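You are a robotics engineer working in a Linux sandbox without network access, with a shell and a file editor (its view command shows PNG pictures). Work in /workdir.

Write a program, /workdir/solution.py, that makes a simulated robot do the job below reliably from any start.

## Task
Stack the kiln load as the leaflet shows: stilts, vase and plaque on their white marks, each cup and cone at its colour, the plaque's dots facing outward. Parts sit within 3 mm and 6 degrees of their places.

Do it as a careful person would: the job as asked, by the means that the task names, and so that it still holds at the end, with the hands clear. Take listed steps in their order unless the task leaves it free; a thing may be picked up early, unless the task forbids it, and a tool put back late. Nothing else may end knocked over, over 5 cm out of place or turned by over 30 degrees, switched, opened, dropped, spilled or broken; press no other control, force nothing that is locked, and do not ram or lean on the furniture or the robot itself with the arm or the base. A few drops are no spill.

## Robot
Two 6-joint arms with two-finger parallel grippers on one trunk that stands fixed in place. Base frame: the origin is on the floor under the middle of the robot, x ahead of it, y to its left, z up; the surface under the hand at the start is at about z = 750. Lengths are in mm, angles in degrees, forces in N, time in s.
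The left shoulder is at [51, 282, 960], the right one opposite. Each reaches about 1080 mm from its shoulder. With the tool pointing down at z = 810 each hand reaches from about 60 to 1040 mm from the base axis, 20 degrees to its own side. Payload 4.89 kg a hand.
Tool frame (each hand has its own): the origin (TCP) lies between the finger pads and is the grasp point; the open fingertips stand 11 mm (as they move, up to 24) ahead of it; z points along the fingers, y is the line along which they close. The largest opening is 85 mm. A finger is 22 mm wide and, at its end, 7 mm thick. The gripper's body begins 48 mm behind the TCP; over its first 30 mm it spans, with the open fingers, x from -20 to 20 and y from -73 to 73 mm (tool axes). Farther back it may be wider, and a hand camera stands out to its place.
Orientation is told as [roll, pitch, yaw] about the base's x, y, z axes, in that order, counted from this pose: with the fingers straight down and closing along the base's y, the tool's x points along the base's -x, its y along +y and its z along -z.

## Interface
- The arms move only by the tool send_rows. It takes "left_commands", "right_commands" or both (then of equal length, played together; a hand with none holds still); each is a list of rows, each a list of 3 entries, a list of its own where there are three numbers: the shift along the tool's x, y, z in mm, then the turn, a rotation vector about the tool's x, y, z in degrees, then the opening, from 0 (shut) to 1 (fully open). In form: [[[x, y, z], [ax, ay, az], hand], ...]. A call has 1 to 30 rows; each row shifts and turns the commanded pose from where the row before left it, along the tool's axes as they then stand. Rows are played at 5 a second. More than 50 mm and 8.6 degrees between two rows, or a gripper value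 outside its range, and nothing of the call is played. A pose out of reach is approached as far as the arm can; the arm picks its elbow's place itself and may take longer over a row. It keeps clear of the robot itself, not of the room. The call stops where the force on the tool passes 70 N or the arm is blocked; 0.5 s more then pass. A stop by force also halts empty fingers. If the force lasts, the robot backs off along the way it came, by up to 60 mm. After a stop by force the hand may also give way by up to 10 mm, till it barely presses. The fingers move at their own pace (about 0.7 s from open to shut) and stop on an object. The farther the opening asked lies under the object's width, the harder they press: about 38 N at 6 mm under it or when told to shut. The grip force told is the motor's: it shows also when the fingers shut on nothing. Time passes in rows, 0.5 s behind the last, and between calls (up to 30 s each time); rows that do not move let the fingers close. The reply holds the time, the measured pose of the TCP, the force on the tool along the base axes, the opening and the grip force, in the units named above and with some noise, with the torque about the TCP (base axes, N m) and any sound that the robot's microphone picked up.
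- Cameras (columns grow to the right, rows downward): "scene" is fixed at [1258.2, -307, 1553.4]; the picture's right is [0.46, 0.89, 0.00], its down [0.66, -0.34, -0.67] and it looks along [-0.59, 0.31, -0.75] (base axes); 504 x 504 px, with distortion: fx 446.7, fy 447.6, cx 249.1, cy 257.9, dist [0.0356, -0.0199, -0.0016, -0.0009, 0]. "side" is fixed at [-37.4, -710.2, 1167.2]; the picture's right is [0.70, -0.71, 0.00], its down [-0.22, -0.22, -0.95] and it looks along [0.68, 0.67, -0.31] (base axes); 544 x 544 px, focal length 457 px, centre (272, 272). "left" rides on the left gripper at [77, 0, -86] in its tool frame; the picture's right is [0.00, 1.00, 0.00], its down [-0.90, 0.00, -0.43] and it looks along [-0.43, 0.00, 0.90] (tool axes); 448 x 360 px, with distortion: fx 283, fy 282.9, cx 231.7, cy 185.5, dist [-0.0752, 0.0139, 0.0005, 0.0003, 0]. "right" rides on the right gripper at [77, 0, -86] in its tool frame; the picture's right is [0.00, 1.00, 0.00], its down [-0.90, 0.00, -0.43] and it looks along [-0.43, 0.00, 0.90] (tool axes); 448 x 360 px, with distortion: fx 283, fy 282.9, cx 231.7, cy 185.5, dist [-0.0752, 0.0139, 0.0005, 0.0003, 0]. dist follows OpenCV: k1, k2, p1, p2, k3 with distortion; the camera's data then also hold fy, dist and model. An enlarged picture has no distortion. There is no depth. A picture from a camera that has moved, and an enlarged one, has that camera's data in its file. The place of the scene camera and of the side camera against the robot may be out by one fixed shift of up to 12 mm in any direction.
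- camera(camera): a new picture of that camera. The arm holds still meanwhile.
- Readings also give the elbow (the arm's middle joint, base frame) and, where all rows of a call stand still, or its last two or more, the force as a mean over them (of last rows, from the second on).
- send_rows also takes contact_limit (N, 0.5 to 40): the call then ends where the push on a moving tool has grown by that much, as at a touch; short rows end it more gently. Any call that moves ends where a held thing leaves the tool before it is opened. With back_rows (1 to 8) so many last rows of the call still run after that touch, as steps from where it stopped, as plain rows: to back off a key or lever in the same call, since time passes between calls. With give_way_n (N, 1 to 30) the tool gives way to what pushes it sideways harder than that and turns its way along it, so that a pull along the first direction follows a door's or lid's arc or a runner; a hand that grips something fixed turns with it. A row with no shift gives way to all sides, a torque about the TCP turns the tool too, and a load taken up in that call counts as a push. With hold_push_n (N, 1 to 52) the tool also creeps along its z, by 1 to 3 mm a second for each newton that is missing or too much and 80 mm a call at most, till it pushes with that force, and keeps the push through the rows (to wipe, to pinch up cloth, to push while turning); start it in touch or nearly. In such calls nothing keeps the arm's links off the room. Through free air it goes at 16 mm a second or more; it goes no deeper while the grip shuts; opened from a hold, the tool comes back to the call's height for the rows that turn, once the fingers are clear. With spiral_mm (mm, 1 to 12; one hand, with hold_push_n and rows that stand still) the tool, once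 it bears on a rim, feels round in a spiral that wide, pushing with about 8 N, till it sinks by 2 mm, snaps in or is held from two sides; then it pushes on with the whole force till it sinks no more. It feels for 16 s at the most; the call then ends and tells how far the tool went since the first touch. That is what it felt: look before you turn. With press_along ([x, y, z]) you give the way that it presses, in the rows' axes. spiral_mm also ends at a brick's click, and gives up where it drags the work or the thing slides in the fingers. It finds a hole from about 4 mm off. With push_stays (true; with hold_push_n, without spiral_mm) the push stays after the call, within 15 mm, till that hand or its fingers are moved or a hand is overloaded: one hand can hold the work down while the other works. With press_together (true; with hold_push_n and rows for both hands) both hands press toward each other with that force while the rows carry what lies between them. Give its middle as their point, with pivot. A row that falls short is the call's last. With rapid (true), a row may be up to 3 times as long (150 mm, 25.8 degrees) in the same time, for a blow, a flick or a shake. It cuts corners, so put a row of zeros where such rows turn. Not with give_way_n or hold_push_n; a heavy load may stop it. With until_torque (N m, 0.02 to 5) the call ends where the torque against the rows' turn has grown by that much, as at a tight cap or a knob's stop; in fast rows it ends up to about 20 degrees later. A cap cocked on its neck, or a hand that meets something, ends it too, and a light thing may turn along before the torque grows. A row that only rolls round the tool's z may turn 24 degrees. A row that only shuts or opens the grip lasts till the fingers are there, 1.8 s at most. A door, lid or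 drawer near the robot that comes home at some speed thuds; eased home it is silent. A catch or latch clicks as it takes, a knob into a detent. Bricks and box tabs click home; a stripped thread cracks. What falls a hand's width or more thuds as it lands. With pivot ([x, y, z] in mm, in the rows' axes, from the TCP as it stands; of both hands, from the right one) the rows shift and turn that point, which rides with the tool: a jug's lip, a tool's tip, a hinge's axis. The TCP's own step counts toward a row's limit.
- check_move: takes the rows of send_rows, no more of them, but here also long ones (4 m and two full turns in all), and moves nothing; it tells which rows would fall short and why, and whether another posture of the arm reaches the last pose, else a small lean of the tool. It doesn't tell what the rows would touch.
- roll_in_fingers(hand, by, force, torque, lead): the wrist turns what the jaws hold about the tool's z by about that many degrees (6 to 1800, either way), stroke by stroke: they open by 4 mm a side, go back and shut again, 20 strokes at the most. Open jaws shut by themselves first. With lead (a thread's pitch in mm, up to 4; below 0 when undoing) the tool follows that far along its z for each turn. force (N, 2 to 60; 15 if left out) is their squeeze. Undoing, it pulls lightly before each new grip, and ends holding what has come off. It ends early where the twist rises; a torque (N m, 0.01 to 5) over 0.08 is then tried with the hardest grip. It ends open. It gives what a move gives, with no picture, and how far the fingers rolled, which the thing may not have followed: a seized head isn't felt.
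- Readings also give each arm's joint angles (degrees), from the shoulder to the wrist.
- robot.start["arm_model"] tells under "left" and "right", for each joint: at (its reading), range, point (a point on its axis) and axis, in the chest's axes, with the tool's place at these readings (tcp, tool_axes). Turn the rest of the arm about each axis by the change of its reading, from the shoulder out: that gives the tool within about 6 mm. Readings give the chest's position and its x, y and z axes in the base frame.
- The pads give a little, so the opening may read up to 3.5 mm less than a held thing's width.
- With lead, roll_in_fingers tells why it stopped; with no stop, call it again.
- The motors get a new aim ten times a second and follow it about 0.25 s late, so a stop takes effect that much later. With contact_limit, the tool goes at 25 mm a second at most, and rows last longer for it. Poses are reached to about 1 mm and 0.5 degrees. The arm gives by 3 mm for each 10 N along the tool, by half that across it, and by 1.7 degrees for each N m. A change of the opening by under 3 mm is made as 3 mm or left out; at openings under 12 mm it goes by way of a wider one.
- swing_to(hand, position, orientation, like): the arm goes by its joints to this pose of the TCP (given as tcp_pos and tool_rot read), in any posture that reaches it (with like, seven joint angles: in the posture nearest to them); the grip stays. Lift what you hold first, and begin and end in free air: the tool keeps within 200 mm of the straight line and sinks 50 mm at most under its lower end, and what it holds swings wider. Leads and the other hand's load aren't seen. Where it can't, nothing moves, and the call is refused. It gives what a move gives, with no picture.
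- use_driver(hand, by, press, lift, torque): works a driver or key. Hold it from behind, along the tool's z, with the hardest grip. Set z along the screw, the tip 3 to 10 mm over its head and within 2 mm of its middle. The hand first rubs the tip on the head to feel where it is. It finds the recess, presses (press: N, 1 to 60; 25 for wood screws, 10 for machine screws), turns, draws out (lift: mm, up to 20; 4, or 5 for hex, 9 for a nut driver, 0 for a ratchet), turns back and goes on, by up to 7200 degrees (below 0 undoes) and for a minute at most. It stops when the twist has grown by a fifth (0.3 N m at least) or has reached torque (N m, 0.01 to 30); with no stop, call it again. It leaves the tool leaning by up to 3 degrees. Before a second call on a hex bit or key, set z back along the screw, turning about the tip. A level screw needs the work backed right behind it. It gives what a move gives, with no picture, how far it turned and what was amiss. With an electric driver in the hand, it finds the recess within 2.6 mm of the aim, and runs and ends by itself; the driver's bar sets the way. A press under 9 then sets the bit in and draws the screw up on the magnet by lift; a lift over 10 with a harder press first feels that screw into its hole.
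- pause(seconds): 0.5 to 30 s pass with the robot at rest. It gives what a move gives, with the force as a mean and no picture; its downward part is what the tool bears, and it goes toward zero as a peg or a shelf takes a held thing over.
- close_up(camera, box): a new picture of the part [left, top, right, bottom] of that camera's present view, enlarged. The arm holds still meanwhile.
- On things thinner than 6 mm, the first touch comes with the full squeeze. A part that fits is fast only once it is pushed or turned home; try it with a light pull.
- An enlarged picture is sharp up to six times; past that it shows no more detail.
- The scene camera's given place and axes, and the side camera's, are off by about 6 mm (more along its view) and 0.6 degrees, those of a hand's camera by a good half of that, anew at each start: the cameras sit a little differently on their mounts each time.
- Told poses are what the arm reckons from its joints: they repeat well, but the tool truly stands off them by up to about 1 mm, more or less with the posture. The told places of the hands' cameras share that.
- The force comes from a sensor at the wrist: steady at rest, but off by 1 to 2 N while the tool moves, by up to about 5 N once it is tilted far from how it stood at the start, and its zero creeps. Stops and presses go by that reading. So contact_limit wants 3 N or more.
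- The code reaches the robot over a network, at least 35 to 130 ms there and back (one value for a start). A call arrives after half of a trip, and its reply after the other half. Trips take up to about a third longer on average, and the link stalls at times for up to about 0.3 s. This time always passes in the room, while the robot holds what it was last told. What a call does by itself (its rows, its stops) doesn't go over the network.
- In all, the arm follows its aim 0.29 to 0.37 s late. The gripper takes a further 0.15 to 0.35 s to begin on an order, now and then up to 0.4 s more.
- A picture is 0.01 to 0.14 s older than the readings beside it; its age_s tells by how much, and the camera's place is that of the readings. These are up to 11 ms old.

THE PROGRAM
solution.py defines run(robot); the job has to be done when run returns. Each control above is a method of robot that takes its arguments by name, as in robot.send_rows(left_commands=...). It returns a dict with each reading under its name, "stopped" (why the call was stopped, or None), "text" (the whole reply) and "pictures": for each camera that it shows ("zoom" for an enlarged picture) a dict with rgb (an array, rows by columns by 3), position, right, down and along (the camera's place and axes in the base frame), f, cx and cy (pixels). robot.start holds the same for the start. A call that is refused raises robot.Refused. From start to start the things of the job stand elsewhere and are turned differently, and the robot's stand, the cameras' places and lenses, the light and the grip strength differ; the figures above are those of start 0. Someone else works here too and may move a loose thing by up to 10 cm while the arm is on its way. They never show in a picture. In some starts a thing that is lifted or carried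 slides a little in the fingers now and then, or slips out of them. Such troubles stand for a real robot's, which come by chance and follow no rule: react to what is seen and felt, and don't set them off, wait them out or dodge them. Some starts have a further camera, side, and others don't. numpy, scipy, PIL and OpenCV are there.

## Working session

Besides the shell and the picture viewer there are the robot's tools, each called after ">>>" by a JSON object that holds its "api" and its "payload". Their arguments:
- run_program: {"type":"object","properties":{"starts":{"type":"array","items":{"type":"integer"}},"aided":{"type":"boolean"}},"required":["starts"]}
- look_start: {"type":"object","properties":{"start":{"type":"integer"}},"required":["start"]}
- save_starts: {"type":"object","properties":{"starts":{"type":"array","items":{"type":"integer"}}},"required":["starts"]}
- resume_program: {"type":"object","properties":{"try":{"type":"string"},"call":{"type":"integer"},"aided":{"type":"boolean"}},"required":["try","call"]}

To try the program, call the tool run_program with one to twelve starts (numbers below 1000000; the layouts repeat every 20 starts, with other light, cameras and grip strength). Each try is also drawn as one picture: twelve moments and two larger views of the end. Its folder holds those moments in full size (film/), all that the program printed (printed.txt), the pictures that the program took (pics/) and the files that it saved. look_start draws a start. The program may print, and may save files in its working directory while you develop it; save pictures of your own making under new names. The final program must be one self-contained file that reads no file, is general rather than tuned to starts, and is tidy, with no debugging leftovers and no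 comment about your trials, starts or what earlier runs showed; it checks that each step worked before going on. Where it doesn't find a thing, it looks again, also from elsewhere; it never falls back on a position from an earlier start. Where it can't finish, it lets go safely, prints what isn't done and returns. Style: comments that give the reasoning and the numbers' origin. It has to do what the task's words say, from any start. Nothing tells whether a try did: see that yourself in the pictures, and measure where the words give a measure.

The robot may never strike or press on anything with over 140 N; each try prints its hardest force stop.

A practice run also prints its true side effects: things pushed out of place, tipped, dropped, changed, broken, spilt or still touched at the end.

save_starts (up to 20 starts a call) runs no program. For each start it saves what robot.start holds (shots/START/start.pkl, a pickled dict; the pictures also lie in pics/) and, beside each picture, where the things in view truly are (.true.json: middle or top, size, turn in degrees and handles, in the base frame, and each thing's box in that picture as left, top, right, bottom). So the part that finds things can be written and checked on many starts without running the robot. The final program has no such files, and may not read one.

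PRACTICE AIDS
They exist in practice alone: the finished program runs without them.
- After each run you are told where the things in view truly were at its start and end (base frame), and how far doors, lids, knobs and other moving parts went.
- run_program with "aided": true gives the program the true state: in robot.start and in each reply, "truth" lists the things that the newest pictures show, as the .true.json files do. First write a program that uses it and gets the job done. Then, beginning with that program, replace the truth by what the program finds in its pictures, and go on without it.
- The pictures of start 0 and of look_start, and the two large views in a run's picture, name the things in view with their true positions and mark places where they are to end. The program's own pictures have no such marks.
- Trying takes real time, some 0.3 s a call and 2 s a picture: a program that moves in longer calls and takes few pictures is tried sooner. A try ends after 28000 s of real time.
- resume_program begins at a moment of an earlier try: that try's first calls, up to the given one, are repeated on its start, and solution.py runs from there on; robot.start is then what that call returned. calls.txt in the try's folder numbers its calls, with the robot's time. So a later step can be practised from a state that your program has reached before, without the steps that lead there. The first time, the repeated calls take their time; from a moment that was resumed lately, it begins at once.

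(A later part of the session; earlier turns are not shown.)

```bash
cd /workdir && ls && ls src tmp | head -100 && wc -l src/* && cat build.sh
```

```text
build.sh
pics
runs
shots
solution.py
src
src_v1
start0
tmp
src:
10_geometry.py
20_parts.py
30_views.py
40_search.py
50_arm.py
60_plan.py
70_job.py

tmp:
a.png
a1.py
a2.py
a3.py
a30.txt
a31.txt
a4.py
b.png
bundle.py
col.py
dev.py
io0.py
leaf.png
lib0.py
mont.py
mount8.pkl
o.png
o1
o2
scene_0.png
scene_12.png
scene_14.png
scene_18.png
scene_6.png
side_0.png
side_12.png
side_18.png
side_6.png
sum.py
t1.py
t2.py
t3.py
t4.py
t5.py
t6.py
t7.py
t8.py
truth.py
v.py
x_cone.py
x_data.py
x_dev.py
x_truth.py
  133 src/10_geometry.py
  105 src/20_parts.py
  227 src/30_views.py
  204 src/40_search.py
  138 src/50_arm.py
  120 src/60_plan.py
  600 src/70_job.py
 1527 total
#!/bin/bash
# usage: build.sh [extra files...]  -> solution.py
cd /workdir; cat src/[0-9]*.py "$@" > solution.py; python3 -m py_compile solution.py && wc -l solution.py; rm -rf __pycache__
```

```bash
cd /workdir && cat src/10_geometry* src/20_parts*
```

```text
import collections
import functools
import itertools

import cv2
import numpy as np
from scipy.optimize import least_squares
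from scipy.spatial import ConvexHull
from scipy.spatial.transform import Rotation

TABLE = 750.0  # height of the table top, from the robot's description


class Trouble(Exception):
    """A step did not work; the message says what was seen or felt."""


# ---------------------------------------------------------------------------------------
# Poses are 4 x 4 matrices; lengths are in mm and angles in degrees throughout.
# ---------------------------------------------------------------------------------------

def pose(rotation, position=(0, 0, 0)):
    out = np.eye(4)
    out[:3, :3], out[:3, 3] = rotation, position
    return out


def shift(x=0.0, y=0.0, z=0.0):
    return pose(np.eye(3), (x, y, z))


def turn(axis, degrees):
    return pose(Rotation.from_euler(axis, degrees, degrees=True).as_matrix())


def twist(six):
    """The pose given by a shift and a rotation vector."""
    return pose(Rotation.from_rotvec(six[3:], degrees=True).as_matrix(), six[:3])


def untwist(matrix):
    return np.r_[matrix[:3, 3], Rotation.from_matrix(matrix[:3, :3]).as_rotvec(degrees=True)]


def inverse(matrix):
    return pose(matrix[:3, :3].T, -matrix[:3, :3].T @ matrix[:3, 3])


def moved(matrix, points):
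    return np.asarray(points) @ matrix[:3, :3].T + matrix[:3, 3]


def wrap(angle, period=360.0):
    return (angle + period / 2) % period - period / 2


def heading(vector):
    return np.degrees(np.arctan2(vector[1], vector[0]))


def lean(matrix):
    """The angle between a pose's z axis and the vertical, 0 when upright."""
    return np.degrees(np.arccos(np.clip(matrix[2, 2], -1, 1)))


def level(matrix):
    """The same place and heading, standing exactly upright."""
    return shift(*matrix[:3, 3]) @ turn("z", heading(matrix[:3, 0]))


def circle(radius, z, x=0.0, y=0.0, corners=36, first=0.0):
    angles = np.radians(first + np.arange(corners) * 360 / corners)
    return np.c_[x + radius * np.cos(angles), y + radius * np.sin(angles), np.full(corners, z)]


def triangle(side, z, x=0.0, y=0.0):
    """An equilateral triangle about its centroid, with a corner along +y."""
    return circle(side / np.sqrt(3), z, x, y, corners=3, first=90)


def rectangle(length, width, z, y=0.0):
    return np.array([[a * length / 2, y + b * width / 2, z]
                     for a, b in ((1, 1), (-1, 1), (-1, -1), (1, -1))])


def box(xs, ys, zs):
    return np.array(list(itertools.product(xs, ys, zs)), float)


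def lathe(profile, x=0.0, y=0.0):
    return np.vstack([circle(radius, z, x, y) for radius, z in profile])


def dotted(loop, spacing):
    """Evenly spaced points along a closed polygon, and the direction at each."""
    steps = np.roll(loop, -1, axis=0) - loop
    lengths = np.linalg.norm(steps, axis=1)
    ends = np.cumsum(lengths)
    count = max(3, int(ends[-1] / spacing))
    along = (np.arange(count) + 0.5) * ends[-1] / count
    edge = np.searchsorted(ends, along)
    directions = steps[edge] / lengths[edge, None]
    return loop[edge] + directions * (along - ends[edge] + lengths[edge])[:, None], directions


class Shape:
    """A body as a union of convex pieces, with the lines that show on its surface."""

    def __init__(self, pieces, lines=()):
        self.pieces, self.lines = list(pieces), list(lines)
        self.planes = [np.unique(ConvexHull(p).equations.round(4), axis=0) for p in self.pieces]
        self.points = np.vstack(self.pieces)
        low, high = self.points.min(axis=0), self.points.max(axis=0)
        self.height = high[2]
        self.middle = (low + high) / 2
        self.radius = np.linalg.norm(self.points - self.middle, axis=1).max()

    def hides(self, eye, points, margin):
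        """Which points the body, grown by the margin, hides from the eye (body frame)."""
        hidden = np.zeros(len(points), bool)
        rays = points - eye
        share = np.clip(rays @ (self.middle - eye) / (rays ** 2).sum(axis=1), 0, 1)
        miss = np.linalg.norm(eye + share[:, None] * rays - self.middle, axis=1)
        near = miss < self.radius + 3 * abs(margin)
        for planes in self.planes if near.any() else ():
            outside = planes[:, :3] @ eye + planes[:, 3] - margin
            rate = rays[near] @ planes[:, :3].T
            crossing = -outside / np.where(rate == 0, 1e-9, rate)
            enters = np.where(rate < 0, crossing, 0).max(axis=1)
            leaves = np.where(rate >= 0, crossing, 1).min(axis=1)
            hidden[near] |= np.maximum(enters, 0) < np.minimum(leaves, 1)
        return hidden


# ---------------------------------------------------------------------------------------
# The kit. Sizes were measured in enlarged pictures. A part's origin is the middle of its
# foot; seen from the kiln's front, x points to the right and y to the back.
# ---------------------------------------------------------------------------------------

POSTS = ((0.0, 52.0), (-80.0, -50.0), (80.0, -50.0))  # pegs, props and the plates' holes
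RINGS = ((-43.0, 0.0), (43.0, 0.0))                   # the cups' marks on the slab
VASE_MARK = (-68.0, 32.0)                             # the shelf's two white marks
PLAQUE_MARK = (0.0, -46.0)
FINGER_HOLES = ((-27.0, 5.0), (27.0, 5.0))            # a plate is lifted by the web between
SOCKETS = ((-30.0, -2.0), (0.0, -2.0), (30.0, -2.0))  # in the plaque, corners to the back
SLAB_TOP, PLATE_TOP, SOCKET_FLOOR, RACK_FLOOR = 20.0, 9.0, 6.0, 4.0
TALL, SHORT, SPIGOT = 85.0, 70.0, 16.0                # the props' shoulders, and what is above


def plate(marks=()):
    holes = ([circle(6.7, PLATE_TOP, *at) for at in POSTS]
             + [circle(15.3, PLATE_TOP, *at) for at in FINGER_HOLES])
    return Shape([box((-99.9, 99.9), (-69.9, 69.9), (0, PLATE_TOP))],
                 [rectangle(199.8, 139.8, PLATE_TOP), *holes, *marks])


def prop(shoulder):
    rim, top = shoulder - 0.4, shoulder + SPIGOT + 0.4
    return Shape([lathe([(13.4, 0), (14, 0.6), (14, rim)]),
                  lathe([(6, rim), (6, top - 2), (4, top)])],
                 [circle(14, rim), circle(4, top), circle(13.4, 0)])


def cone():
    foot, waist, tip = triangle(16.2, 0), triangle(16.4, 30), triangle(5.3, 54)
    ridges = [np.array([a[k], b[k]]) for a, b in ((foot, waist), (waist, tip)) for k in range(3)]
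    return Shape([np.vstack([foot, waist, tip])], [tip, foot, *ridges])


SLAB = Shape([box((-99.9, 99.9), (-69.9, 69.9), (0, 19))]
             + [lathe([(5.8, 19.5), (5.8, 24.5), (4, 26.5)], *at) for at in POSTS],
             [circle(r, SLAB_TOP, *at) for at in RINGS for r in (27.2, 32)]
             + [rectangle(199.8, 139.8, 19)] + [circle(4, 26.5, *at) for at in POSTS])
SHELF = plate([circle(22.2, PLATE_TOP + 0.3, *VASE_MARK), circle(26.8, PLATE_TOP + 0.3, *VASE_MARK),
               rectangle(94, 34, PLATE_TOP + 0.3, PLAQUE_MARK[1])])
COVER = plate()
STAND = Shape([box((x - 7, x + 7), (-62, 62), (0, 22)) for x in (-58, 58)])  # under a waiting plate
RACK = Shape([box((-65, 65), (-19, 19), (0, 12))],
             [rectangle(130, 38, 12)] + [circle(10.3, 12, x) for x in (-44, 0, 44)])
STILT = Shape([lathe([(23.3, 0), (24, 1), (24, 11.2), (21, 14.2)])]
              + [lathe([(3, 14.2), (1.1, 18)], *at) for at in circle(13.5, 0, corners=3)[:, :2]],
              [circle(21, 14.2), circle(24, 11.2), circle(23.3, 0)])
CUP = Shape([lathe([(22.8, 0), (24.4, 3.5), (26.3, 23), (24.3, 47.2)])],
            [circle(20.8, 47.1), circle(24.3, 47.2), circle(22.8, 0)])
VASE = Shape([lathe([(17, 0), (19.6, 3.4), (20.8, 20), (20.7, 23.9), (19.1, 29), (11, 43)]),
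              lathe([(10.5, 44), (13.9, 52.7), (12.5, 53.6)])], [circle(12.5, 53.6), circle(17, 0)])
PLAQUE = Shape([box((-45, 45), (-15, 15), (0, 16.2))],
               [rectangle(90, 30, z) for z in (16.2, 0)]
               + [triangle(22.8, 16.2, *at) for at in SOCKETS])
TALL_PROP, SHORT_PROP, CONE = prop(TALL), prop(SHORT), cone()

ROUND, PLATES = (TALL_PROP, SHORT_PROP, CUP, VASE), (SHELF, COVER)

# The ways in which a shape can rest, by how many quarter turns in the fingers set it upright.
UPRIGHT, ON_SIDE, UPSIDE_DOWN = np.eye(4), turn("x", 90), turn("x", 180)
RESTS = {shape: [[UPRIGHT], [ON_SIDE]] for shape in (TALL_PROP, SHORT_PROP, CONE)}
RESTS |= {shape: [[UPRIGHT], [ON_SIDE], [UPSIDE_DOWN]] for shape in (STILT, CUP, VASE)}
RESTS |= {shape: [[UPRIGHT]] for shape in PLATES}
RESTS[PLAQUE] = [[UPRIGHT], [turn("y", 90), turn("y", -90)], [ON_SIDE, turn("x", -90), UPSIDE_DOWN]]


def resting(shape, attitude):
    """A shape in some attitude, with its middle over the origin and its lowest point at 0."""
    middle = moved(attitude, shape.middle)
    return shift(-middle[0], -middle[1], -moved(attitude, shape.points)[:, 2].min()) @ attitude


def turns_to_right(shape, at):
    """How many quarter turns a part is from upright."""
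    return max((attitude[2, :3] @ at[2, :3], turns)
               for turns, attitudes in enumerate(RESTS[shape]) for attitude in attitudes)[1]


def tip_reach(opening):
    """How far the fingertips stand ahead of the TCP: they swing on links of 57 mm."""
    return 24.2 - 57 + np.sqrt(57 ** 2 - (opening / 2 - 6) ** 2)


@functools.cache
def fingers(opening):
    """Both fingers in the tool frame, as the other hand's camera shows them from two sides."""
    pad, tip = opening / 2, tip_reach(opening)
    pieces = []
    for side in (1, -1):
        for sections in (((11, pad, pad + 7, tip), (11, pad, pad + 13, tip - 12),
                          (11, pad, pad + 13, tip - 40)),
                         ((14, pad, pad + 32, tip - 41), (14, 30, 61 + pad / 5, -90)),
                         ((20, pad, pad + 14, tip - 38), (20, 5, 20, -80))):
            pieces.append(np.vstack([box((-half, half), (side * inner, side * outer), [z])
                                     for half, inner, outer, z in sections]))
    return Shape(pieces)


HAND_BODY = Shape([box((-20, 20), (-38, 38), (-47, -95)),       # palm
                   lathe([(39, -95), (39, -240)]),              # body and force sensor
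                   box((38, 98), (-22, 22), (-81, -114)),       # camera
                   box((-55, -28), (-19, 19), (-81, -120))])    # connector
```

```bash
cd /workdir && cat src/30_views* src/40_search*
```

```text
# ---------------------------------------------------------------------------------------
# Pictures, and measuring a body in them by its edges
# ---------------------------------------------------------------------------------------

class View:
    """An undistorted picture from a hand's camera, with the hand that shows in it."""

    def __init__(self, picture, camera, opening):
        self.rgb = picture["rgb"].astype(np.float32)
        self.size = np.array(self.rgb.shape[1::-1])
        self.f, self.centre = picture["f"], np.array([picture["cx"], picture["cy"]])
        self.told, self.camera = camera_pose(picture), camera
        self.hand = fingers(round(opening))
        red, green, blue = cv2.split(cv2.GaussianBlur(self.rgb, (0, 0), 0.8))
        # Colour differences count double: shadows change the brightness but not the hue.
        self.channels = cv2.merge([(red + green + blue) / 3, 2 * (red - green), 2 * (green - blue)])

    @property
    def pose(self):
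        return self.camera.offset @ self.told @ self.camera.mount

    @property
    def tool(self):
        return self.camera.offset @ self.told @ inverse(self.camera.told_mount)

    def project(self, points, camera=None):
        local = moved(inverse(self.pose if camera is None else camera), points)
        return self.centre + self.f * local[..., :2] / np.maximum(local[..., 2:], 1)

    def scale(self, point):
        """Pixels to the millimetre at a point."""
        return self.f / max(moved(inverse(self.pose), point)[2], 1)

    def shows(self, points, bodies=()):
        """Which points lie in the picture, clear of the hand and of these (shape, pose)."""
        pixels = self.project(points)
        seen = ((pixels > 3) & (pixels < self.size - 4)).all(axis=1)
        for shape, at, margin in [(self.hand, self.tool, 1.5), *((s, a, -0.3) for s, a in bodies)]:
            back = inverse(at)
            seen[seen] = ~shape.hides(moved(back, self.pose[:3, 3]), moved(back, points[seen]),
                                      margin)
        return seen

    def outline(self, shape, at):
        """Each piece's silhouette, as a loop of points in the body's frame."""
        return [piece[cv2.convexHull(self.project(moved(at, piece)).astype(np.float32),
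                                     returnPoints=False)[:, 0]] for piece in shape.pieces]


def camera_pose(picture):
    axes = np.column_stack([picture["right"], picture["down"], picture["along"]])
    return pose(Rotation.from_matrix(axes).as_matrix(), picture["position"])


def sample(image, pixels):
    pixels = np.float32(pixels)
    return cv2.remap(image, pixels[..., 0], pixels[..., 1], cv2.INTER_LINEAR,
                     borderMode=cv2.BORDER_REPLICATE)


class Edges:
    """What a view shows across the lines where a body at some pose would have its edges."""

    def __init__(self, view, shape, at, others, reach):
        self.view = view
        self.scale = view.scale(moved(at, shape.middle))
        loops = view.outline(shape, at) + shape.lines
        points, directions = (np.vstack(a) for a in
                              zip(*(dotted(loop, max(1.0, 6 / self.scale)) for loop in loops)))
        seen = view.shows(moved(at, points), [(shape, at), *others])
        self.points = points[seen]
        self.pixels = view.project(moved(at, self.points))
        along = view.project(moved(at, self.points + 0.1 * directions[seen])) - self.pixels
        along /= np.linalg.norm(along, axis=1, keepdims=True) + 1e-9
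        self.normals = along[:, ::-1] * (1, -1)
        self.half = int(reach * self.scale) + 4
        self.strength = np.zeros((len(self.points), 2 * self.half + 1), np.float32)
        if len(self.points):
            across = np.arange(-self.half - 1, self.half + 2)[:, None] * self.normals[:, None]
            # Averaging along the edge takes out the camera's grain.
            profile = np.mean([sample(view.channels, (self.pixels + k * along)[:, None] + across)
                               for k in (-3, -1.5, 0, 1.5, 3)], axis=0)
            self.strength = np.linalg.norm(profile[:, 2:] - profile[:, :-2], axis=2) / 2
        # An edge stands out from the slope around it, which a shadow's soft rim doesn't.
        # Grain leaves about 1 grey level a pixel, so from 2.5 on it counts as half sure.
        floor = cv2.morphologyEx(self.strength, cv2.MORPH_OPEN, np.ones((1, 11), np.uint8)) \
            if len(self.points) else 0
        sharp = (self.strength - floor) ** 2
        self.sureness = sharp / (sharp + 2.5 ** 2)

    def offsets(self, at, camera=None):
        """How far, in pixels across each line, the edges move when the body stands at `at`."""
        pixels = self.view.project(moved(at, self.points), camera)
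        return ((pixels - self.pixels) * self.normals).sum(axis=1)

    def nearest(self, spread):
        """The best edge near each line: its offset in pixels, and how sure it is."""
        left, mid, right = self.strength[:, :-2], self.strength[:, 1:-1], self.strength[:, 2:]
        steps = np.arange(1 - self.half, self.half)
        weight = (self.sureness[:, 1:-1] * ((mid >= left) & (mid > right))
                  * np.exp(-0.5 * (steps / spread) ** 2))
        best = np.arange(len(mid)), (weight * mid ** 0.3).argmax(axis=1)
        bend = np.minimum(left[best] - 2 * mid[best] + right[best], -1e-6)
        return steps[best[1]] + np.clip((left[best] - right[best]) / (2 * bend), -1, 1), weight[best]


class Trial:
    """One guess at a body's pose, to be bettered against some views.

    `play` tells how far the guess may be out along and about the axes of `frame`.
    """

    def __init__(self, views, shape, guess, play, others, frame):
        self.views, self.shape, self.guess, self.others = views, shape, guess, others
        self.frame = shift(*moved(guess, shape.middle)) if frame is None else frame
        self.free = np.flatnonzero(play)
        self.play = np.array(play, float)[self.free]
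        self.values, self.coarse = np.zeros(len(self.free)), 1.0

    def placed(self, values):
        six = np.zeros(6)
        six[self.free] = values
        return self.frame @ twist(six) @ inverse(self.frame) @ self.guess

    def edges(self, reach):
        edges = (Edges(view, self.shape, self.placed(self.values), self.others, reach)
                 for view in self.views)
        return [e for e in edges if len(e.points) > 10]

    def search(self):
        """Try all poses within the play; return the share of edges that the best one meets."""
        ends = [moved(self.placed(end), self.shape.points) for end in np.diag(self.play)]
        edges = self.edges(np.linalg.norm(np.linalg.norm(
            ends - moved(self.guess, self.shape.points), axis=2).max(axis=1)))
        if not edges:
            return 0.0
        rates = [np.array([e.offsets(self.placed(0.1 * unit)) * 10
                           for unit in np.eye(len(self.free))]) for e in edges]
        # The grid is as fine as 2 pixels where 6000 poses allow it.
        counts = self.play * np.sqrt((np.hstack(rates) ** 2).mean(axis=1)) / 2
        while np.prod(2 * (counts / self.coarse).round() + 1) > 6000:
            self.coarse *= 1.15
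        grid = np.array(list(itertools.product(*(
            np.arange(-n, n + 1) * p / max(n, 1)
            for p, n in zip(self.play, (counts / self.coarse).round())))))
        votes = 0
        for e, rate in zip(edges, rates):
            soft = cv2.GaussianBlur(e.sureness, (0, 1), 0.8 * self.coarse)
            index = np.clip((grid @ rate).round().astype(int) + e.half, 0, 2 * e.half)
            votes = votes + soft[np.arange(len(soft)), index].sum(axis=1)
        self.values = grid[np.argmax(votes)]
        return votes.max() / sum(len(e.points) for e in edges)

    def polish(self):
        """Draw the pose onto the nearest edges; return it, and the share that confirm it."""
        scale = min(view.scale(moved(self.guess, self.shape.middle)) for view in self.views)
        for spread in (3.0 * self.coarse, 2.5, 1.5):
            edges = self.edges(2.5 * spread / scale)
            if not edges:
                return self.guess, 0.0
            found = [e.nearest(spread) for e in edges]

            def misfit(values):
                at = self.placed(values)
                return np.concatenate([(e.offsets(at) - offset) * np.sqrt(weight)
                                       for e, (offset, weight) in zip(edges, found)]
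                                      + [0.5 * values / self.play])

            self.values = least_squares(misfit, self.values, loss="cauchy", f_scale=spread / 3,
                                        max_nfev=15).x
        at = self.placed(self.values)
        return at, np.concatenate([weight * (abs(e.offsets(at) - offset) < 1.5)
                                   for e, (offset, weight) in zip(edges, found)]).mean()


def fit(views, shape, guesses, play, others=(), frame=None):
    """Measure a body from one or more guesses: its pose, and the share of edges confirmed.

    Without a frame, the play counts along and about the base's axes, at the body's middle.
    """
    trials = [Trial(views, shape, guess, play, others, frame)
              for guess in np.reshape(guesses, (-1, 4, 4))]
    trials.sort(key=lambda trial: -trial.search())
    return max((trial.polish() for trial in trials[:4]), key=lambda result: result[1])


def spikes_turn(view, at):
    """The turn that brings a stilt's model onto its three dark spikes."""
    grey = [sample(view.channels, view.project(moved(at, circle(r, 15.5, corners=120)))[None])[0, :, 0]
            for r in (8, 13.5, 19)]
    dark = np.log((grey[0] + grey[2]) / 2 + 4) - np.log(grey[1] + 4)
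    return turn("z", 3 * np.argmax(np.convolve(np.tile(dark, 3), np.hanning(11), "same")[120:240]
                                   .reshape(3, 40).sum(axis=0)))


def calibrate(camera, views, slab, others):
    """Find how a camera really sits on its hand from views of the slab; return the slab.

    The told mount is out by about 4 mm and 0.4 degrees. Views from several sides and
    heights agree on one place for the slab only with the true mount.
    """
    poses = [fit([view], SLAB, slab, (9, 9, 4, 0, 0, 3), others)[0] for view in views]
    spread = np.r_[[4.0] * 3, [0.4] * 3, 20, 20, 2, 10]
    values = np.r_[untwist(camera.mount), np.zeros(4)]

    def placed(trial):
        return slab @ shift(*trial[6:9]) @ turn("z", trial[9])

    for window in (3.0, 2.0, 1.5):
        edges = [Edges(view, SLAB, at, others, 3) for view, at in zip(views, poses)]
        found = [e.nearest(window) for e in edges]

        def misfit(trial):
            # Edges count in tenths: those of one view share that view's error of pose.
            return np.concatenate(
                [(e.offsets(placed(trial), e.view.told @ twist(trial[:6])) - offset)
                 * np.sqrt(weight) for e, (offset, weight) in zip(edges, found)]
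                + [2 * trial / spread])

        values = least_squares(misfit, values, loss="soft_l1", x_scale=spread).x
        camera.mount = twist(values[:6])
        poses = [fit([view], SLAB, placed(values), (1, 1, 1, 0, 0, 0.5), others)[0]
                 for view in views]
    scatter = max(np.linalg.norm((at - placed(values))[:2, 3]) for at in poses)
    return placed(values), scatter


# ---------------------------------------------------------------------------------------
# Finding things anywhere on the table
# ---------------------------------------------------------------------------------------

CELL = 2.0                                    # of the maps; a wide view resolves 1.6 mm
MAP_X = np.arange(200.0, 1120.0, CELL)        # all of the table that the hands can reach
MAP_Y = np.arange(-700.0, 760.0, CELL)


def log_chroma(rgb):
    red, green, blue = cv2.split(np.log(cv2.GaussianBlur(rgb, (0, 0), 0.8) + 4))
    return red - green, green - blue


def commonest_chroma(views):
    """The wood's colour as one camera renders it: the commonest colour in wide views."""
    a, b = (np.concatenate(c).ravel() for c in zip(*(log_chroma(view.rgb) for view in views)))
    counts, a_bins, b_bins = np.histogram2d(a, b, 100, ((-0.3, 0.7), (-0.2, 0.8)),
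                                            weights=np.concatenate([v.rgb for v in views])[..., 1].ravel())
    i, j = np.unravel_index(cv2.GaussianBlur(counts, (0, 0), 2).argmax(), counts.shape)
    near = (abs(a - a_bins[i]) < 0.05) & (abs(b - b_bins[j]) < 0.08)
    return np.median(a[near]), np.median(b[near])


def tints(view):
    """Each pixel's colour against the wood's, which cancels the light and the camera's cast.

    The first value runs from blue through grey and wood to yellow, the second from green to red.
    """
    a, b = (c - wood for c, wood in zip(log_chroma(view.rgb), view.camera.wood))
    return cv2.merge([0.47 * a + 0.88 * b, 0.88 * a - 0.47 * b])


# What the parts' colours read as; cream and grey lie between (-0.1, 0) and (-0.28, 0).
TINTS = {"terracotta": (0.27, 0.3), "pink": (-0.06, 0.25), "green": (0, -0.26),
         "yellow": (0.5, -0.23), "blue": (-0.48, -0.08)}


def read_colours(view, marks, colours):
    """Which of the marks, each given by points on it, has which of the colours."""
    seen = [np.median(sample(tints(view), view.project(mark)[None])[0], axis=0) for mark in marks]
    return min(itertools.permutations(colours),
               key=lambda order: np.sum((np.array([TINTS[c] for c in order]) - seen) ** 2))


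def colour_maps(view):
    """How much each pixel looks like each colour, from 0 to 1; borders lie between the TINTS."""
    warm, rosy = cv2.split(tints(view))

    def ramp(value, none, full):
        return np.clip((value - none) / (full - none), 0, 1).astype(np.float32)

    neutral = ramp(abs(rosy), 0.1, 0.05)
    return {"terracotta": ramp(rosy, 0.1, 0.2) * ramp(warm - 0.4 * rosy, -0.06, 0.02),
            "pink": ramp(rosy, 0.05, 0.14) * ramp(warm - 0.4 * rosy, 0.02, -0.06),
            "green": ramp(rosy, -0.07, -0.16) * ramp(warm + rosy, 0.1, 0) * ramp(warm, -0.3, -0.2),
            "yellow": ramp(rosy, -0.05, -0.13) * ramp(warm + rosy, -0.02, 0.08),
            "blue": ramp(warm + rosy, -0.33, -0.45) * ramp(warm - rosy, -0.15, -0.25),
            "pale": ramp(warm, -0.03, -0.11) * ramp(warm, -0.42, -0.34) * neutral,
            "wood": ramp(warm, -0.13, -0.09) * neutral}


def hand_mask(view):
    """1 where the picture shows the room, 0 where it shows the fingers."""
    mask = np.ones(view.size[::-1], np.float32)
    for loop in view.outline(view.hand, view.tool):
        cv2.fillConvexPoly(mask, np.int32(view.project(moved(view.tool, loop))), 0)
    return cv2.erode(mask, np.ones((9, 9), np.uint8))


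def from_above(view, image, z):
    """An image of a view, laid out on the map as if all that it shows lay at height z."""
    corners = np.float32([[0, 0], [1, 0], [1, 1], [0, 1]]) * 50
    foot = view.pose[:2, 3] + 100 * view.pose[:2, 2]
    cells = (foot + corners - (MAP_X[0], MAP_Y[0])) / CELL
    pixels = view.project(np.c_[foot + corners, np.full(4, z)])
    to_pixels = cv2.getPerspectiveTransform(np.float32(cells), np.float32(pixels))
    return cv2.warpPerspective(image, to_pixels, (len(MAP_X), len(MAP_Y)),
                               flags=cv2.INTER_LINEAR | cv2.WARP_INVERSE_MAP)


def find_flat(views, shape, z, taken=()):
    """The pose at which a flat thing's lines, with its foot at z, best match the views.

    Edges are kept as directions with the angle doubled, so that light and dark don't matter.
    """
    field, cover = 0, 0
    for view in views:
        flat = from_above(view, view.channels, z + shape.lines[0][0, 2])
        seen = cv2.erode(from_above(view, hand_mask(view), z + shape.lines[0][0, 2]),
                         np.ones((5, 5), np.uint8))
        gx, gy = (cv2.Sobel(flat, -1, *order) / 8 for order in ((1, 0), (0, 1)))
        doubled = np.dstack([(gx * gx - gy * gy).sum(axis=2), (2 * gx * gy).sum(axis=2)])
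        field = field + doubled * (seen / ((gx * gx + gy * gy).sum(axis=2) + 4.0 ** 2))[..., None]
        cover = cover + seen
    field = cv2.GaussianBlur(field / np.maximum(cover, 1)[..., None], (0, 0), 1.2)
    points, directions = (np.vstack(a) for a in zip(*(dotted(l, CELL) for l in shape.lines)))
    half = int(shape.radius / CELL) + 2
    field = cv2.copyMakeBorder(field, *[half] * 4, cv2.BORDER_CONSTANT)
    free = np.ones(cover.shape, np.float32)
    for at in taken:
        cv2.circle(free, np.int32((at[:2, 3] - (MAP_X[0], MAP_Y[0])) / CELL), int(70 / CELL), 0, -1)
    best = (0.0, None)
    for yaw in range(0, 360, 4):
        cells = (moved(turn("z", yaw), points)[:, :2] / CELL).round().astype(int) + half
        angle = 2 * np.radians(heading(directions.T) + yaw + 90)
        stencil = np.zeros((2 * half + 1, 2 * half + 1, 2), np.float32)
        stencil[cells[:, 1], cells[:, 0]] = np.c_[np.cos(angle), np.sin(angle)] / len(points)
        _, score, _, (i, j) = cv2.minMaxLoc(cv2.matchTemplate(field, stencil, cv2.TM_CCORR) * free)
        if score > best[0]:
            best = score, shift(MAP_X[i], MAP_Y[j], z) @ turn("z", yaw)
    return best[::-1]


def room_limits(views, slab):
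    """Where the bare wood ends: at the leaflets ahead (x) and at the wall on the left (y)."""
    seen = sum(from_above(view, hand_mask(view), TABLE) for view in views)
    wood = sum(from_above(view, colour_maps(view)["wood"] * hand_mask(view), TABLE)
               for view in views) / np.maximum(seen, 0.5)
    x, y = slab[:2, 3]
    ahead = wood[abs(MAP_Y - y) < 350].mean(axis=0)
    left = wood[:, abs(MAP_X - x + 100) < 200].mean(axis=1)
    return (np.r_[MAP_X[(MAP_X > x) & (ahead < 0.35)], MAP_X[-1]][0],
            np.r_[MAP_Y[(MAP_Y > y) & (left < 0.35)], MAP_Y[-1]][0])


class Survey:
    """Wide views in which to look for parts by their colour and outline."""

    def __init__(self, views):
        self.views = views
        self.colours = [colour_maps(view) for view in views]
        self.clear = [hand_mask(view) for view in views]
        for clear in self.clear:
            clear[[0, -1]] = clear[:, [0, -1]] = 0

    def explain(self, colour, points):
        """Take no more notice of a colour within the outline of these points."""
        for view, colours in zip(self.views, self.colours):
            outline = np.int32(cv2.convexHull(np.float32(view.project(points))))
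            cv2.fillConvexPoly(colours[colour], outline, 0)

    def likeness(self, colour, shape, at, offsets):
        """For each offset of a pose: the colour just inside the silhouette less that outside."""
        total, count = 0, 0
        middle = moved(at, shape.middle)
        for view, colours, clear in zip(self.views, self.colours, self.clear):
            if abs(view.project(middle) / view.size - 0.5).max() > 0.5:
                continue
            shifts = view.project(middle + offsets) - view.project(middle)
            scale = view.scale(middle)
            outline = cv2.convexHull(np.float32(view.project(moved(at, shape.points))))[:, 0]
            rim, along = dotted(outline, 4 * scale)
            outward = along[:, ::-1] * (1, -1) * scale
            inside, outside = (shifts[:, None] + rim + mm * outward for mm in (-2.5, 3.5))
            valid = sample(clear, outside) * sample(clear, inside)
            contrast = sample(colours[colour], inside) - sample(colours[colour], outside)
            total, count = total + (valid * contrast).mean(axis=1), count + valid.mean(axis=1)
        # A thing that shows only in part earns only that part of its score.
        return np.zeros(len(offsets)) + total / np.maximum(count, 0.9)

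    def spots(self, colour, z):
        """Places at a height where all views that see them show this colour, the best first."""
        seen = sum(from_above(view, clear, z) for view, clear in zip(self.views, self.clear))
        share = sum(from_above(view, colours[colour] * clear, z)
                    for view, colours, clear in zip(self.views, self.colours, self.clear))
        share = cv2.GaussianBlur(share / np.maximum(seen, 0.5), (0, 0), 3)
        # Walls and leaflets are pale too, but run on for longer than a part does.
        share -= np.max([cv2.morphologyEx(share, cv2.MORPH_OPEN, np.ones(size, np.uint8))
                         for size in ((55, 1), (1, 55))], axis=0)
        peaks = (share > 0.12) & (share >= cv2.dilate(share, np.ones((13, 13), np.uint8)))
        cells = sorted(zip(*np.nonzero(peaks)), key=lambda cell: -share[cell])
        return [np.array([MAP_X[i], MAP_Y[j]]) for j, i in cells]

    def guesses(self, colour, shape, attitudes, foot, reach, rises=(0,)):
        """For each attitude, the (likeness, pose) that is best near a point; the best first."""
        steps = np.arange(-reach, reach + 1, 3.0)
        offsets = np.array(list(itertools.product(steps, steps, rises)))
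        found = []
        for attitude in attitudes:
            at = shift(*foot) @ resting(shape, attitude)
            scores = self.likeness(colour, shape, at, offsets)
            found.append((scores.max(), shift(*offsets[scores.argmax()]) @ at))
        return sorted(found, key=lambda guess: -guess[0])

    def confirm(self, colour, shape, at, others):
        """A pose bettered by the four views that face it most, and a score for it up to 1."""
        middle = moved(at, shape.middle)
        views = sorted(self.views, key=lambda v: abs(v.project(middle) / v.size - 0.5).max())[:4]
        swivel = 0 if shape in (*ROUND, STILT) and lean(at) < 5 else 15
        likeness = self.likeness(colour, shape, at, np.zeros((1, 3)))[0]
        if likeness < 0.2:
            return at, 0.0
        at, quality = fit(views, shape, at, (4, 4, 0, 0, 0, swivel), others)
        return at, (likeness + quality) / 2


def all_around(shape, rests, tilts=(np.eye(4),)):
    """Rests and tilts of them at every heading that looks different, 15 degrees apart."""
    for rest, tilt in itertools.product(rests, tilts):
        same = {PLAQUE: 180, CONE: 120}.get(shape, 15) if abs((tilt @ rest)[2, 2]) > 0.99 else 360
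        for yaw in range(0, same, 15):
            yield turn("z", yaw) @ tilt @ rest
```

```bash
cd /workdir && cat src/50_arm* src/60_plan*
```

```text
# ---------------------------------------------------------------------------------------
# An arm with its hand and camera
# ---------------------------------------------------------------------------------------

OPEN = 85.0
DOWN = np.diag([-1.0, 1.0, -1.0, 1.0])  # the tool's axes with the fingers straight down


def hand_pose(position, yaw=0.0, pitch=0.0):
    """A tool pose; a pitch below 0 points the fingers away from the camera's side."""
    return shift(*position) @ turn("z", yaw) @ turn("y", pitch) @ DOWN


class Arm:
    def __init__(self, robot, side):
        self.robot, self.side = robot, side
        self.sign = 1 if side == "left" else -1
        self.base = np.add(robot.start["chest position"], robot.start["arm_model"][side]["point"][0])
        self.offset = np.eye(4)                # from this arm's reckoning to the common one
        self.read(robot.start)
        self.aim, self.grip = self.tool, OPEN  # what was last asked for
        self.lens = robot.start["pictures"][side]
        self.told_mount = inverse(self.tool) @ camera_pose(self.lens)
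        self.mount = np.eye(4)                 # the camera's true place against the told one
        self.wood = None                       # the table's colour in this camera

    def read(self, reply):
        angles = Rotation.from_euler("xyz", reply[f"{self.side}_tool_rot"], degrees=True)
        self.tool = self.offset @ pose(angles.as_matrix(), reply[f"{self.side}_tcp_pos"]) @ DOWN
        self.opening = reply[f"{self.side}_opening"]
        self.force = np.array(reply[f"{self.side}_ft_force"])

    def posture(self, tool):
        """For a tool pose: the arm's bearing, the stretch of its two long links, the roll
        of its last joint and the places of the wrist's three joints.

        From the arm model: the wrist lies 242 mm behind the TCP, 134 mm inward of the arm's
        plane and 100 mm on from the forearm's end.
        """
        wrist = tool[:3, 3] - 242 * tool[:3, 2] - self.base
        bearing = np.radians(heading(wrist)) + self.sign * np.arcsin(
            134 / max(np.hypot(*wrist[:2]), 134))
        across = np.array([-np.sin(bearing), np.cos(bearing), 0])
        out = np.cross(tool[:3, 2], across)
        out /= np.linalg.norm(out) + 1e-9
        end = wrist - 100 * out + 134 * self.sign * across
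        roll = heading(out @ tool[:3, :2] * -1)
        joints = self.base + np.array([wrist, wrist - 100 * out, end])
        return np.degrees(bearing), np.linalg.norm(end), roll, joints

    def reaches(self, tool):
        """The links are 817 mm long together and fold to 150; the roll ends at 175 degrees."""
        _, stretch, roll, _ = self.posture(tool)
        return 170 < stretch < 805 and abs(roll) < 168

    def within_reach(self, tool):
        """The pose drawn in toward the shoulder until the arm's links span it."""
        inward = (self.base - tool[:3, 3])[:2]
        while self.posture(tool)[1] > 810:
            tool = shift(*5 * inward / np.linalg.norm(inward)) @ tool
        return tool

    def route(self, start, end, step):
        """Poses from start to end, eased, and turning the way that the last joint can."""
        def parts(tool):
            attitude = Rotation.from_matrix((tool @ DOWN)[:3, :3])
            bearing = self.posture(tool)[0]
            yaw = bearing + wrap(2 * heading(attitude.as_quat()[[3, 2]]) - bearing)
            tilt = Rotation.from_euler("z", -yaw, degrees=True) * attitude
            return np.r_[tool[:3, 3], tilt.as_rotvec(degrees=True), yaw]

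        first, change = parts(start), parts(end) - parts(start)
        # A row may take 50 mm and 8.6 degrees.
        rows = max(np.linalg.norm(change[:3]) / step, np.linalg.norm(change[3:]) / 8.2)
        speeds = np.ones(max(1, int(np.ceil(rows))))
        if rows > 0.3 and step > 10:
            speeds = np.r_[0.3, 0.7, np.ones(max(0, int(np.ceil(rows)) - 2)), 0.7, 0.3]
        values = first + np.outer(np.cumsum(speeds) / speeds.sum(), change)
        return [shift(*v[:3]) @ turn("z", v[6]) @ twist(np.r_[0, 0, 0, v[3:6]]) @ DOWN
                for v in values]

    def play(self, poses, **options):
        """Send the tool through these poses; return why it stopped early, or None."""
        for first in range(0, len(poses), 30):
            rows = []
            for target in poses[first:first + 30]:
                step = untwist(inverse(self.aim) @ target).tolist()
                rows.append([step[:3], step[3:], self.grip / OPEN])
                self.aim = target
            reply = self.robot.send_rows(**{f"{self.side}_commands": rows}, **options)
            self.read(reply)
            if reply["stopped"]:
                self.aim = self.tool
                return reply["stopped"]
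        return None

    def move(self, *targets, step=48.0):
        """Go through free air by straight legs."""
        poses = [self.aim]
        for target in targets:
            if not np.allclose(poses[-1], target, atol=1e-3):
                poses += self.route(poses[-1], target, step)
        stopped = self.play(poses[1:] + poses[-1:])
        if stopped:
            raise Trouble(f"the {self.side} arm was stopped: {stopped}")
        # Rows are relative, so the reckoned aim drifts; the readings scatter by 0.3 mm.
        self.aim = self.aim @ twist(untwist(inverse(self.aim) @ self.tool) / 2)

    def feel(self, target, step, force):
        """Go slowly toward a pose; say whether something was touched on the way."""
        return bool(self.play(self.route(self.aim, target, step), contact_limit=force))

        self.grip = float(np.clip(opening, 0, OPEN))
        self.play([self.aim])

    def facing(self, point, height, yaw=0.0, pitch=0.0):
        """The tool pose at a height that has a point in the middle of the picture."""
        camera = hand_pose((0, 0, height), yaw, pitch) @ self.told_mount
        hit = camera[:3, 3] + camera[:3, 2] * (point[2] - camera[2, 3]) / camera[2, 2]
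        return hand_pose((*(point - hit)[:2], height), yaw, pitch)

    def look(self, points=None):
        """A view of all that the camera sees, or an enlarged one of these points."""
        size = np.array(self.lens["rgb"].shape[1::-1])
        low, span = np.zeros(2), size
        if points is not None:
            local = moved(inverse(self.tool @ self.told_mount @ self.mount), points)
            pixels = np.clip(self.lens["f"] * local[:, :2] / local[:, 2:]
                             + (self.lens["cx"], self.lens["cy"]), 0, size)
            # Pictures are sharp up to six times.
            span = size * np.clip((np.ptp(pixels, axis=0) / size).max(), 1 / 6, 1)
            low = np.clip((pixels.min(axis=0) + pixels.max(axis=0) - span) / 2, 0, size - span)
        reply = self.robot.close_up(camera=self.side, box=np.r_[low, low + span].astype(int).tolist())
        view = View(reply["pictures"]["zoom"], self, self.opening)
        self.tool = view.tool
        return view

# ---------------------------------------------------------------------------------------
# Where the hand has room, and how a part can be held
# ---------------------------------------------------------------------------------------

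class Obstacles:
    """Bodies as upright prisms: the hand only ever comes down on things from above."""

    def __init__(self, bodies):
        rows = []
        for shape, at in bodies:
            for piece in shape.pieces:
                points = moved(at, piece)
                centre, radius = cv2.minEnclosingCircle(np.float32(points[:, :2]))
                middle, size, angle = cv2.minAreaRect(np.float32(points[:, :2]))
                outline = ((*centre, 0, 0, 0, radius) if np.pi * radius ** 2 < np.prod(size)
                           else (*middle, np.radians(angle), size[0] / 2, size[1] / 2, 0))
                rows.append((*outline, points[:, 2].max()))
        self.x, self.y, self.angle, self.long, self.wide, self.radius, self.top = np.array(rows).T

    def beside(self, points):
        """The level distance of each point from each prism."""
        dx, dy = points[:, :1] - self.x, points[:, 1:2] - self.y
        along = abs(dx * np.cos(self.angle) + dy * np.sin(self.angle)) - self.long
        across = abs(dy * np.cos(self.angle) - dx * np.sin(self.angle)) - self.wide
        return np.hypot(np.maximum(along, 0), np.maximum(across, 0)) - self.radius

    def gap(self, points):
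        """The least level distance between these points and whatever reaches up to them."""
        if points[:, 2].min() < TABLE:
            return 0.0
        return np.where(points[:, 2:] < self.top, self.beside(points), 1000).min()

    def rise(self, points, margin):
        """How far the points have to rise to pass over all that is within a margin of them."""
        return np.where(self.beside(points) < margin, self.top - points[:, 2:], -1000).max()


@functools.cache
def skin(shape, spacing):
    """Points on a shape's edges, near enough for no part of the kit to fit between them."""
    points = []
    for piece in shape.pieces:
        for a, b in piece[ConvexHull(piece).simplices[:, [0, 1, 1, 2, 2, 0]].reshape(-1, 2)]:
            points.append(np.linspace(a, b, 2 + int(np.linalg.norm(b - a) / spacing)))
    points = np.vstack(points)
    return points[np.unique((points / spacing).round(), axis=0, return_index=True)[1]]


def hand_points(tool, opening):
    """The hand's surface, set lower by a safe margin: 2 mm at the tips, 10 at the body."""
    local = np.vstack([skin(fingers(round(opening)), 6), skin(HAND_BODY, 12)])
    points = moved(tool, local)
    points[:, 2] -= np.clip((tip_reach(opening) - local[:, 2]) / 6, 2, 10)
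    return points


def effort(arm, tool, opening, obstacles, lift):
    """How awkward a tool pose is: 0 when easy, infinite when it or the way up won't do."""
    slant = 180 - lean(tool)
    # The fingers have to close nearly level, from no more than 65 degrees off the vertical.
    if abs(tool[2, 1]) > 0.55 or slant > 65:
        return np.inf
    if not (arm.reaches(tool) and arm.reaches(shift(z=lift) @ tool)):
        return np.inf
    _, stretch, roll, joints = arm.posture(tool)
    # The wrist's joints are housings of about 60 mm radius.
    gap = min(obstacles.gap(hand_points(tool, opening)), obstacles.gap(joints - (0, 0, 65)) - 70)
    if gap < 2:
        return np.inf
    return (max(0, 16 - gap) ** 2 / 10 + max(0, stretch - 740) / 12 + abs(roll) / 90
            + slant / 8 + 20 * abs(tool[2, 1]))


# For each shape: its width between the pads, how low on it the fingertips go (and how high,
# when it is upside down), how much wider the fingers come in, how far they rise to be clear
# of it, the headings of the grip, and the turn after which it looks the same.
# A cone is gripped by a face and the opposite edge, above what goes into the socket.
# A plate is gripped by the web between its finger holes, with the tips just through them.
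Handling = collections.namedtuple("Handling", "width low high spare lift headings period")
ANY = range(0, 360, 15)
HANDLING = {STILT: Handling(48, 3.5, 14.5, 16, 45, ANY, 120),
            CUP: Handling(50, 14, 33, 16, 58, ANY, 15),
            VASE: Handling(40, 6, 33, 16, 70, ANY, 15),
            TALL_PROP: Handling(28, TALL - 29, None, 16, 70, ANY, 15),
            SHORT_PROP: Handling(28, SHORT - 29, None, 16, 70, ANY, 15),
            PLAQUE: Handling(30, 3.5, 12.5, 14, 45, (0, 180), 360),
            CONE: Handling(14, 13.5, None, 16, 65, range(0, 360, 60), 120),
            SHELF: Handling(24, -1, None, 19, 45, (90, 270), 360),
            COVER: Handling(24, -1, None, 19, 45, (90, 270), 360)}
Grasp = collections.namedtuple("Grasp", "tool width opening penalty")


def pinch(point, yaw, pitch, depth, width):
    """The tool pose that has a point in the middle of the pads, so far up from their tips."""
    return hand_pose(point, yaw, pitch) @ shift(z=depth - tip_reach(width))


@functools.cache
def grasps(shape):
    """The ways to hold a shape, as tool poses in its own frame."""
    width, low, high, spare, _, headings, _ = HANDLING[shape]
    if shape in PLATES:  # the shallower grip is for a plate that lies flat on the table
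        return [Grasp(pinch((0, FINGER_HOLES[0][1], tips), yaw, 0, 0, width), width, width + spare, penalty)
                for yaw in headings for tips, penalty in ((low, 0), (2.5, 5))]
    found = []
    for yaw, pitch, depth in itertools.product(headings, range(-170, 181, 10), (10, 5)):
        # Halfway between a cone's face and its edge is 2.3 mm from its axis.
        x, y, _ = moved(turn("z", yaw + 180 * (yaw % 120 > 0)), (0, 2.3 * (shape is CONE), 0))
        # The pads' foremost corner comes just to `low`, or to `high`.
        corner = depth * abs(np.cos(np.radians(pitch))) + 11 * abs(np.sin(np.radians(pitch)))
        if abs(pitch) <= 90 or high:
            point = x, y, low + corner if abs(pitch) <= 90 else high - corner
            found.append(Grasp(pinch(point, yaw, pitch, depth, width), width, width + spare, 10 - depth))
        if shape is PLAQUE and depth == 10:  # on its side it is taken by top and bottom
            tool = shift(z=8) @ turn("z", yaw) @ turn("x", 90) @ pinch((0, 0, 3), 0, pitch, depth, 16)
            found.append(Grasp(tool, 16, 16 + spare, 5))
    # Where there is little room the fingers come in narrower.
    return found + [grasp._replace(opening=grasp.width + 8, penalty=grasp.penalty + 12)
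                    for grasp in found]
```

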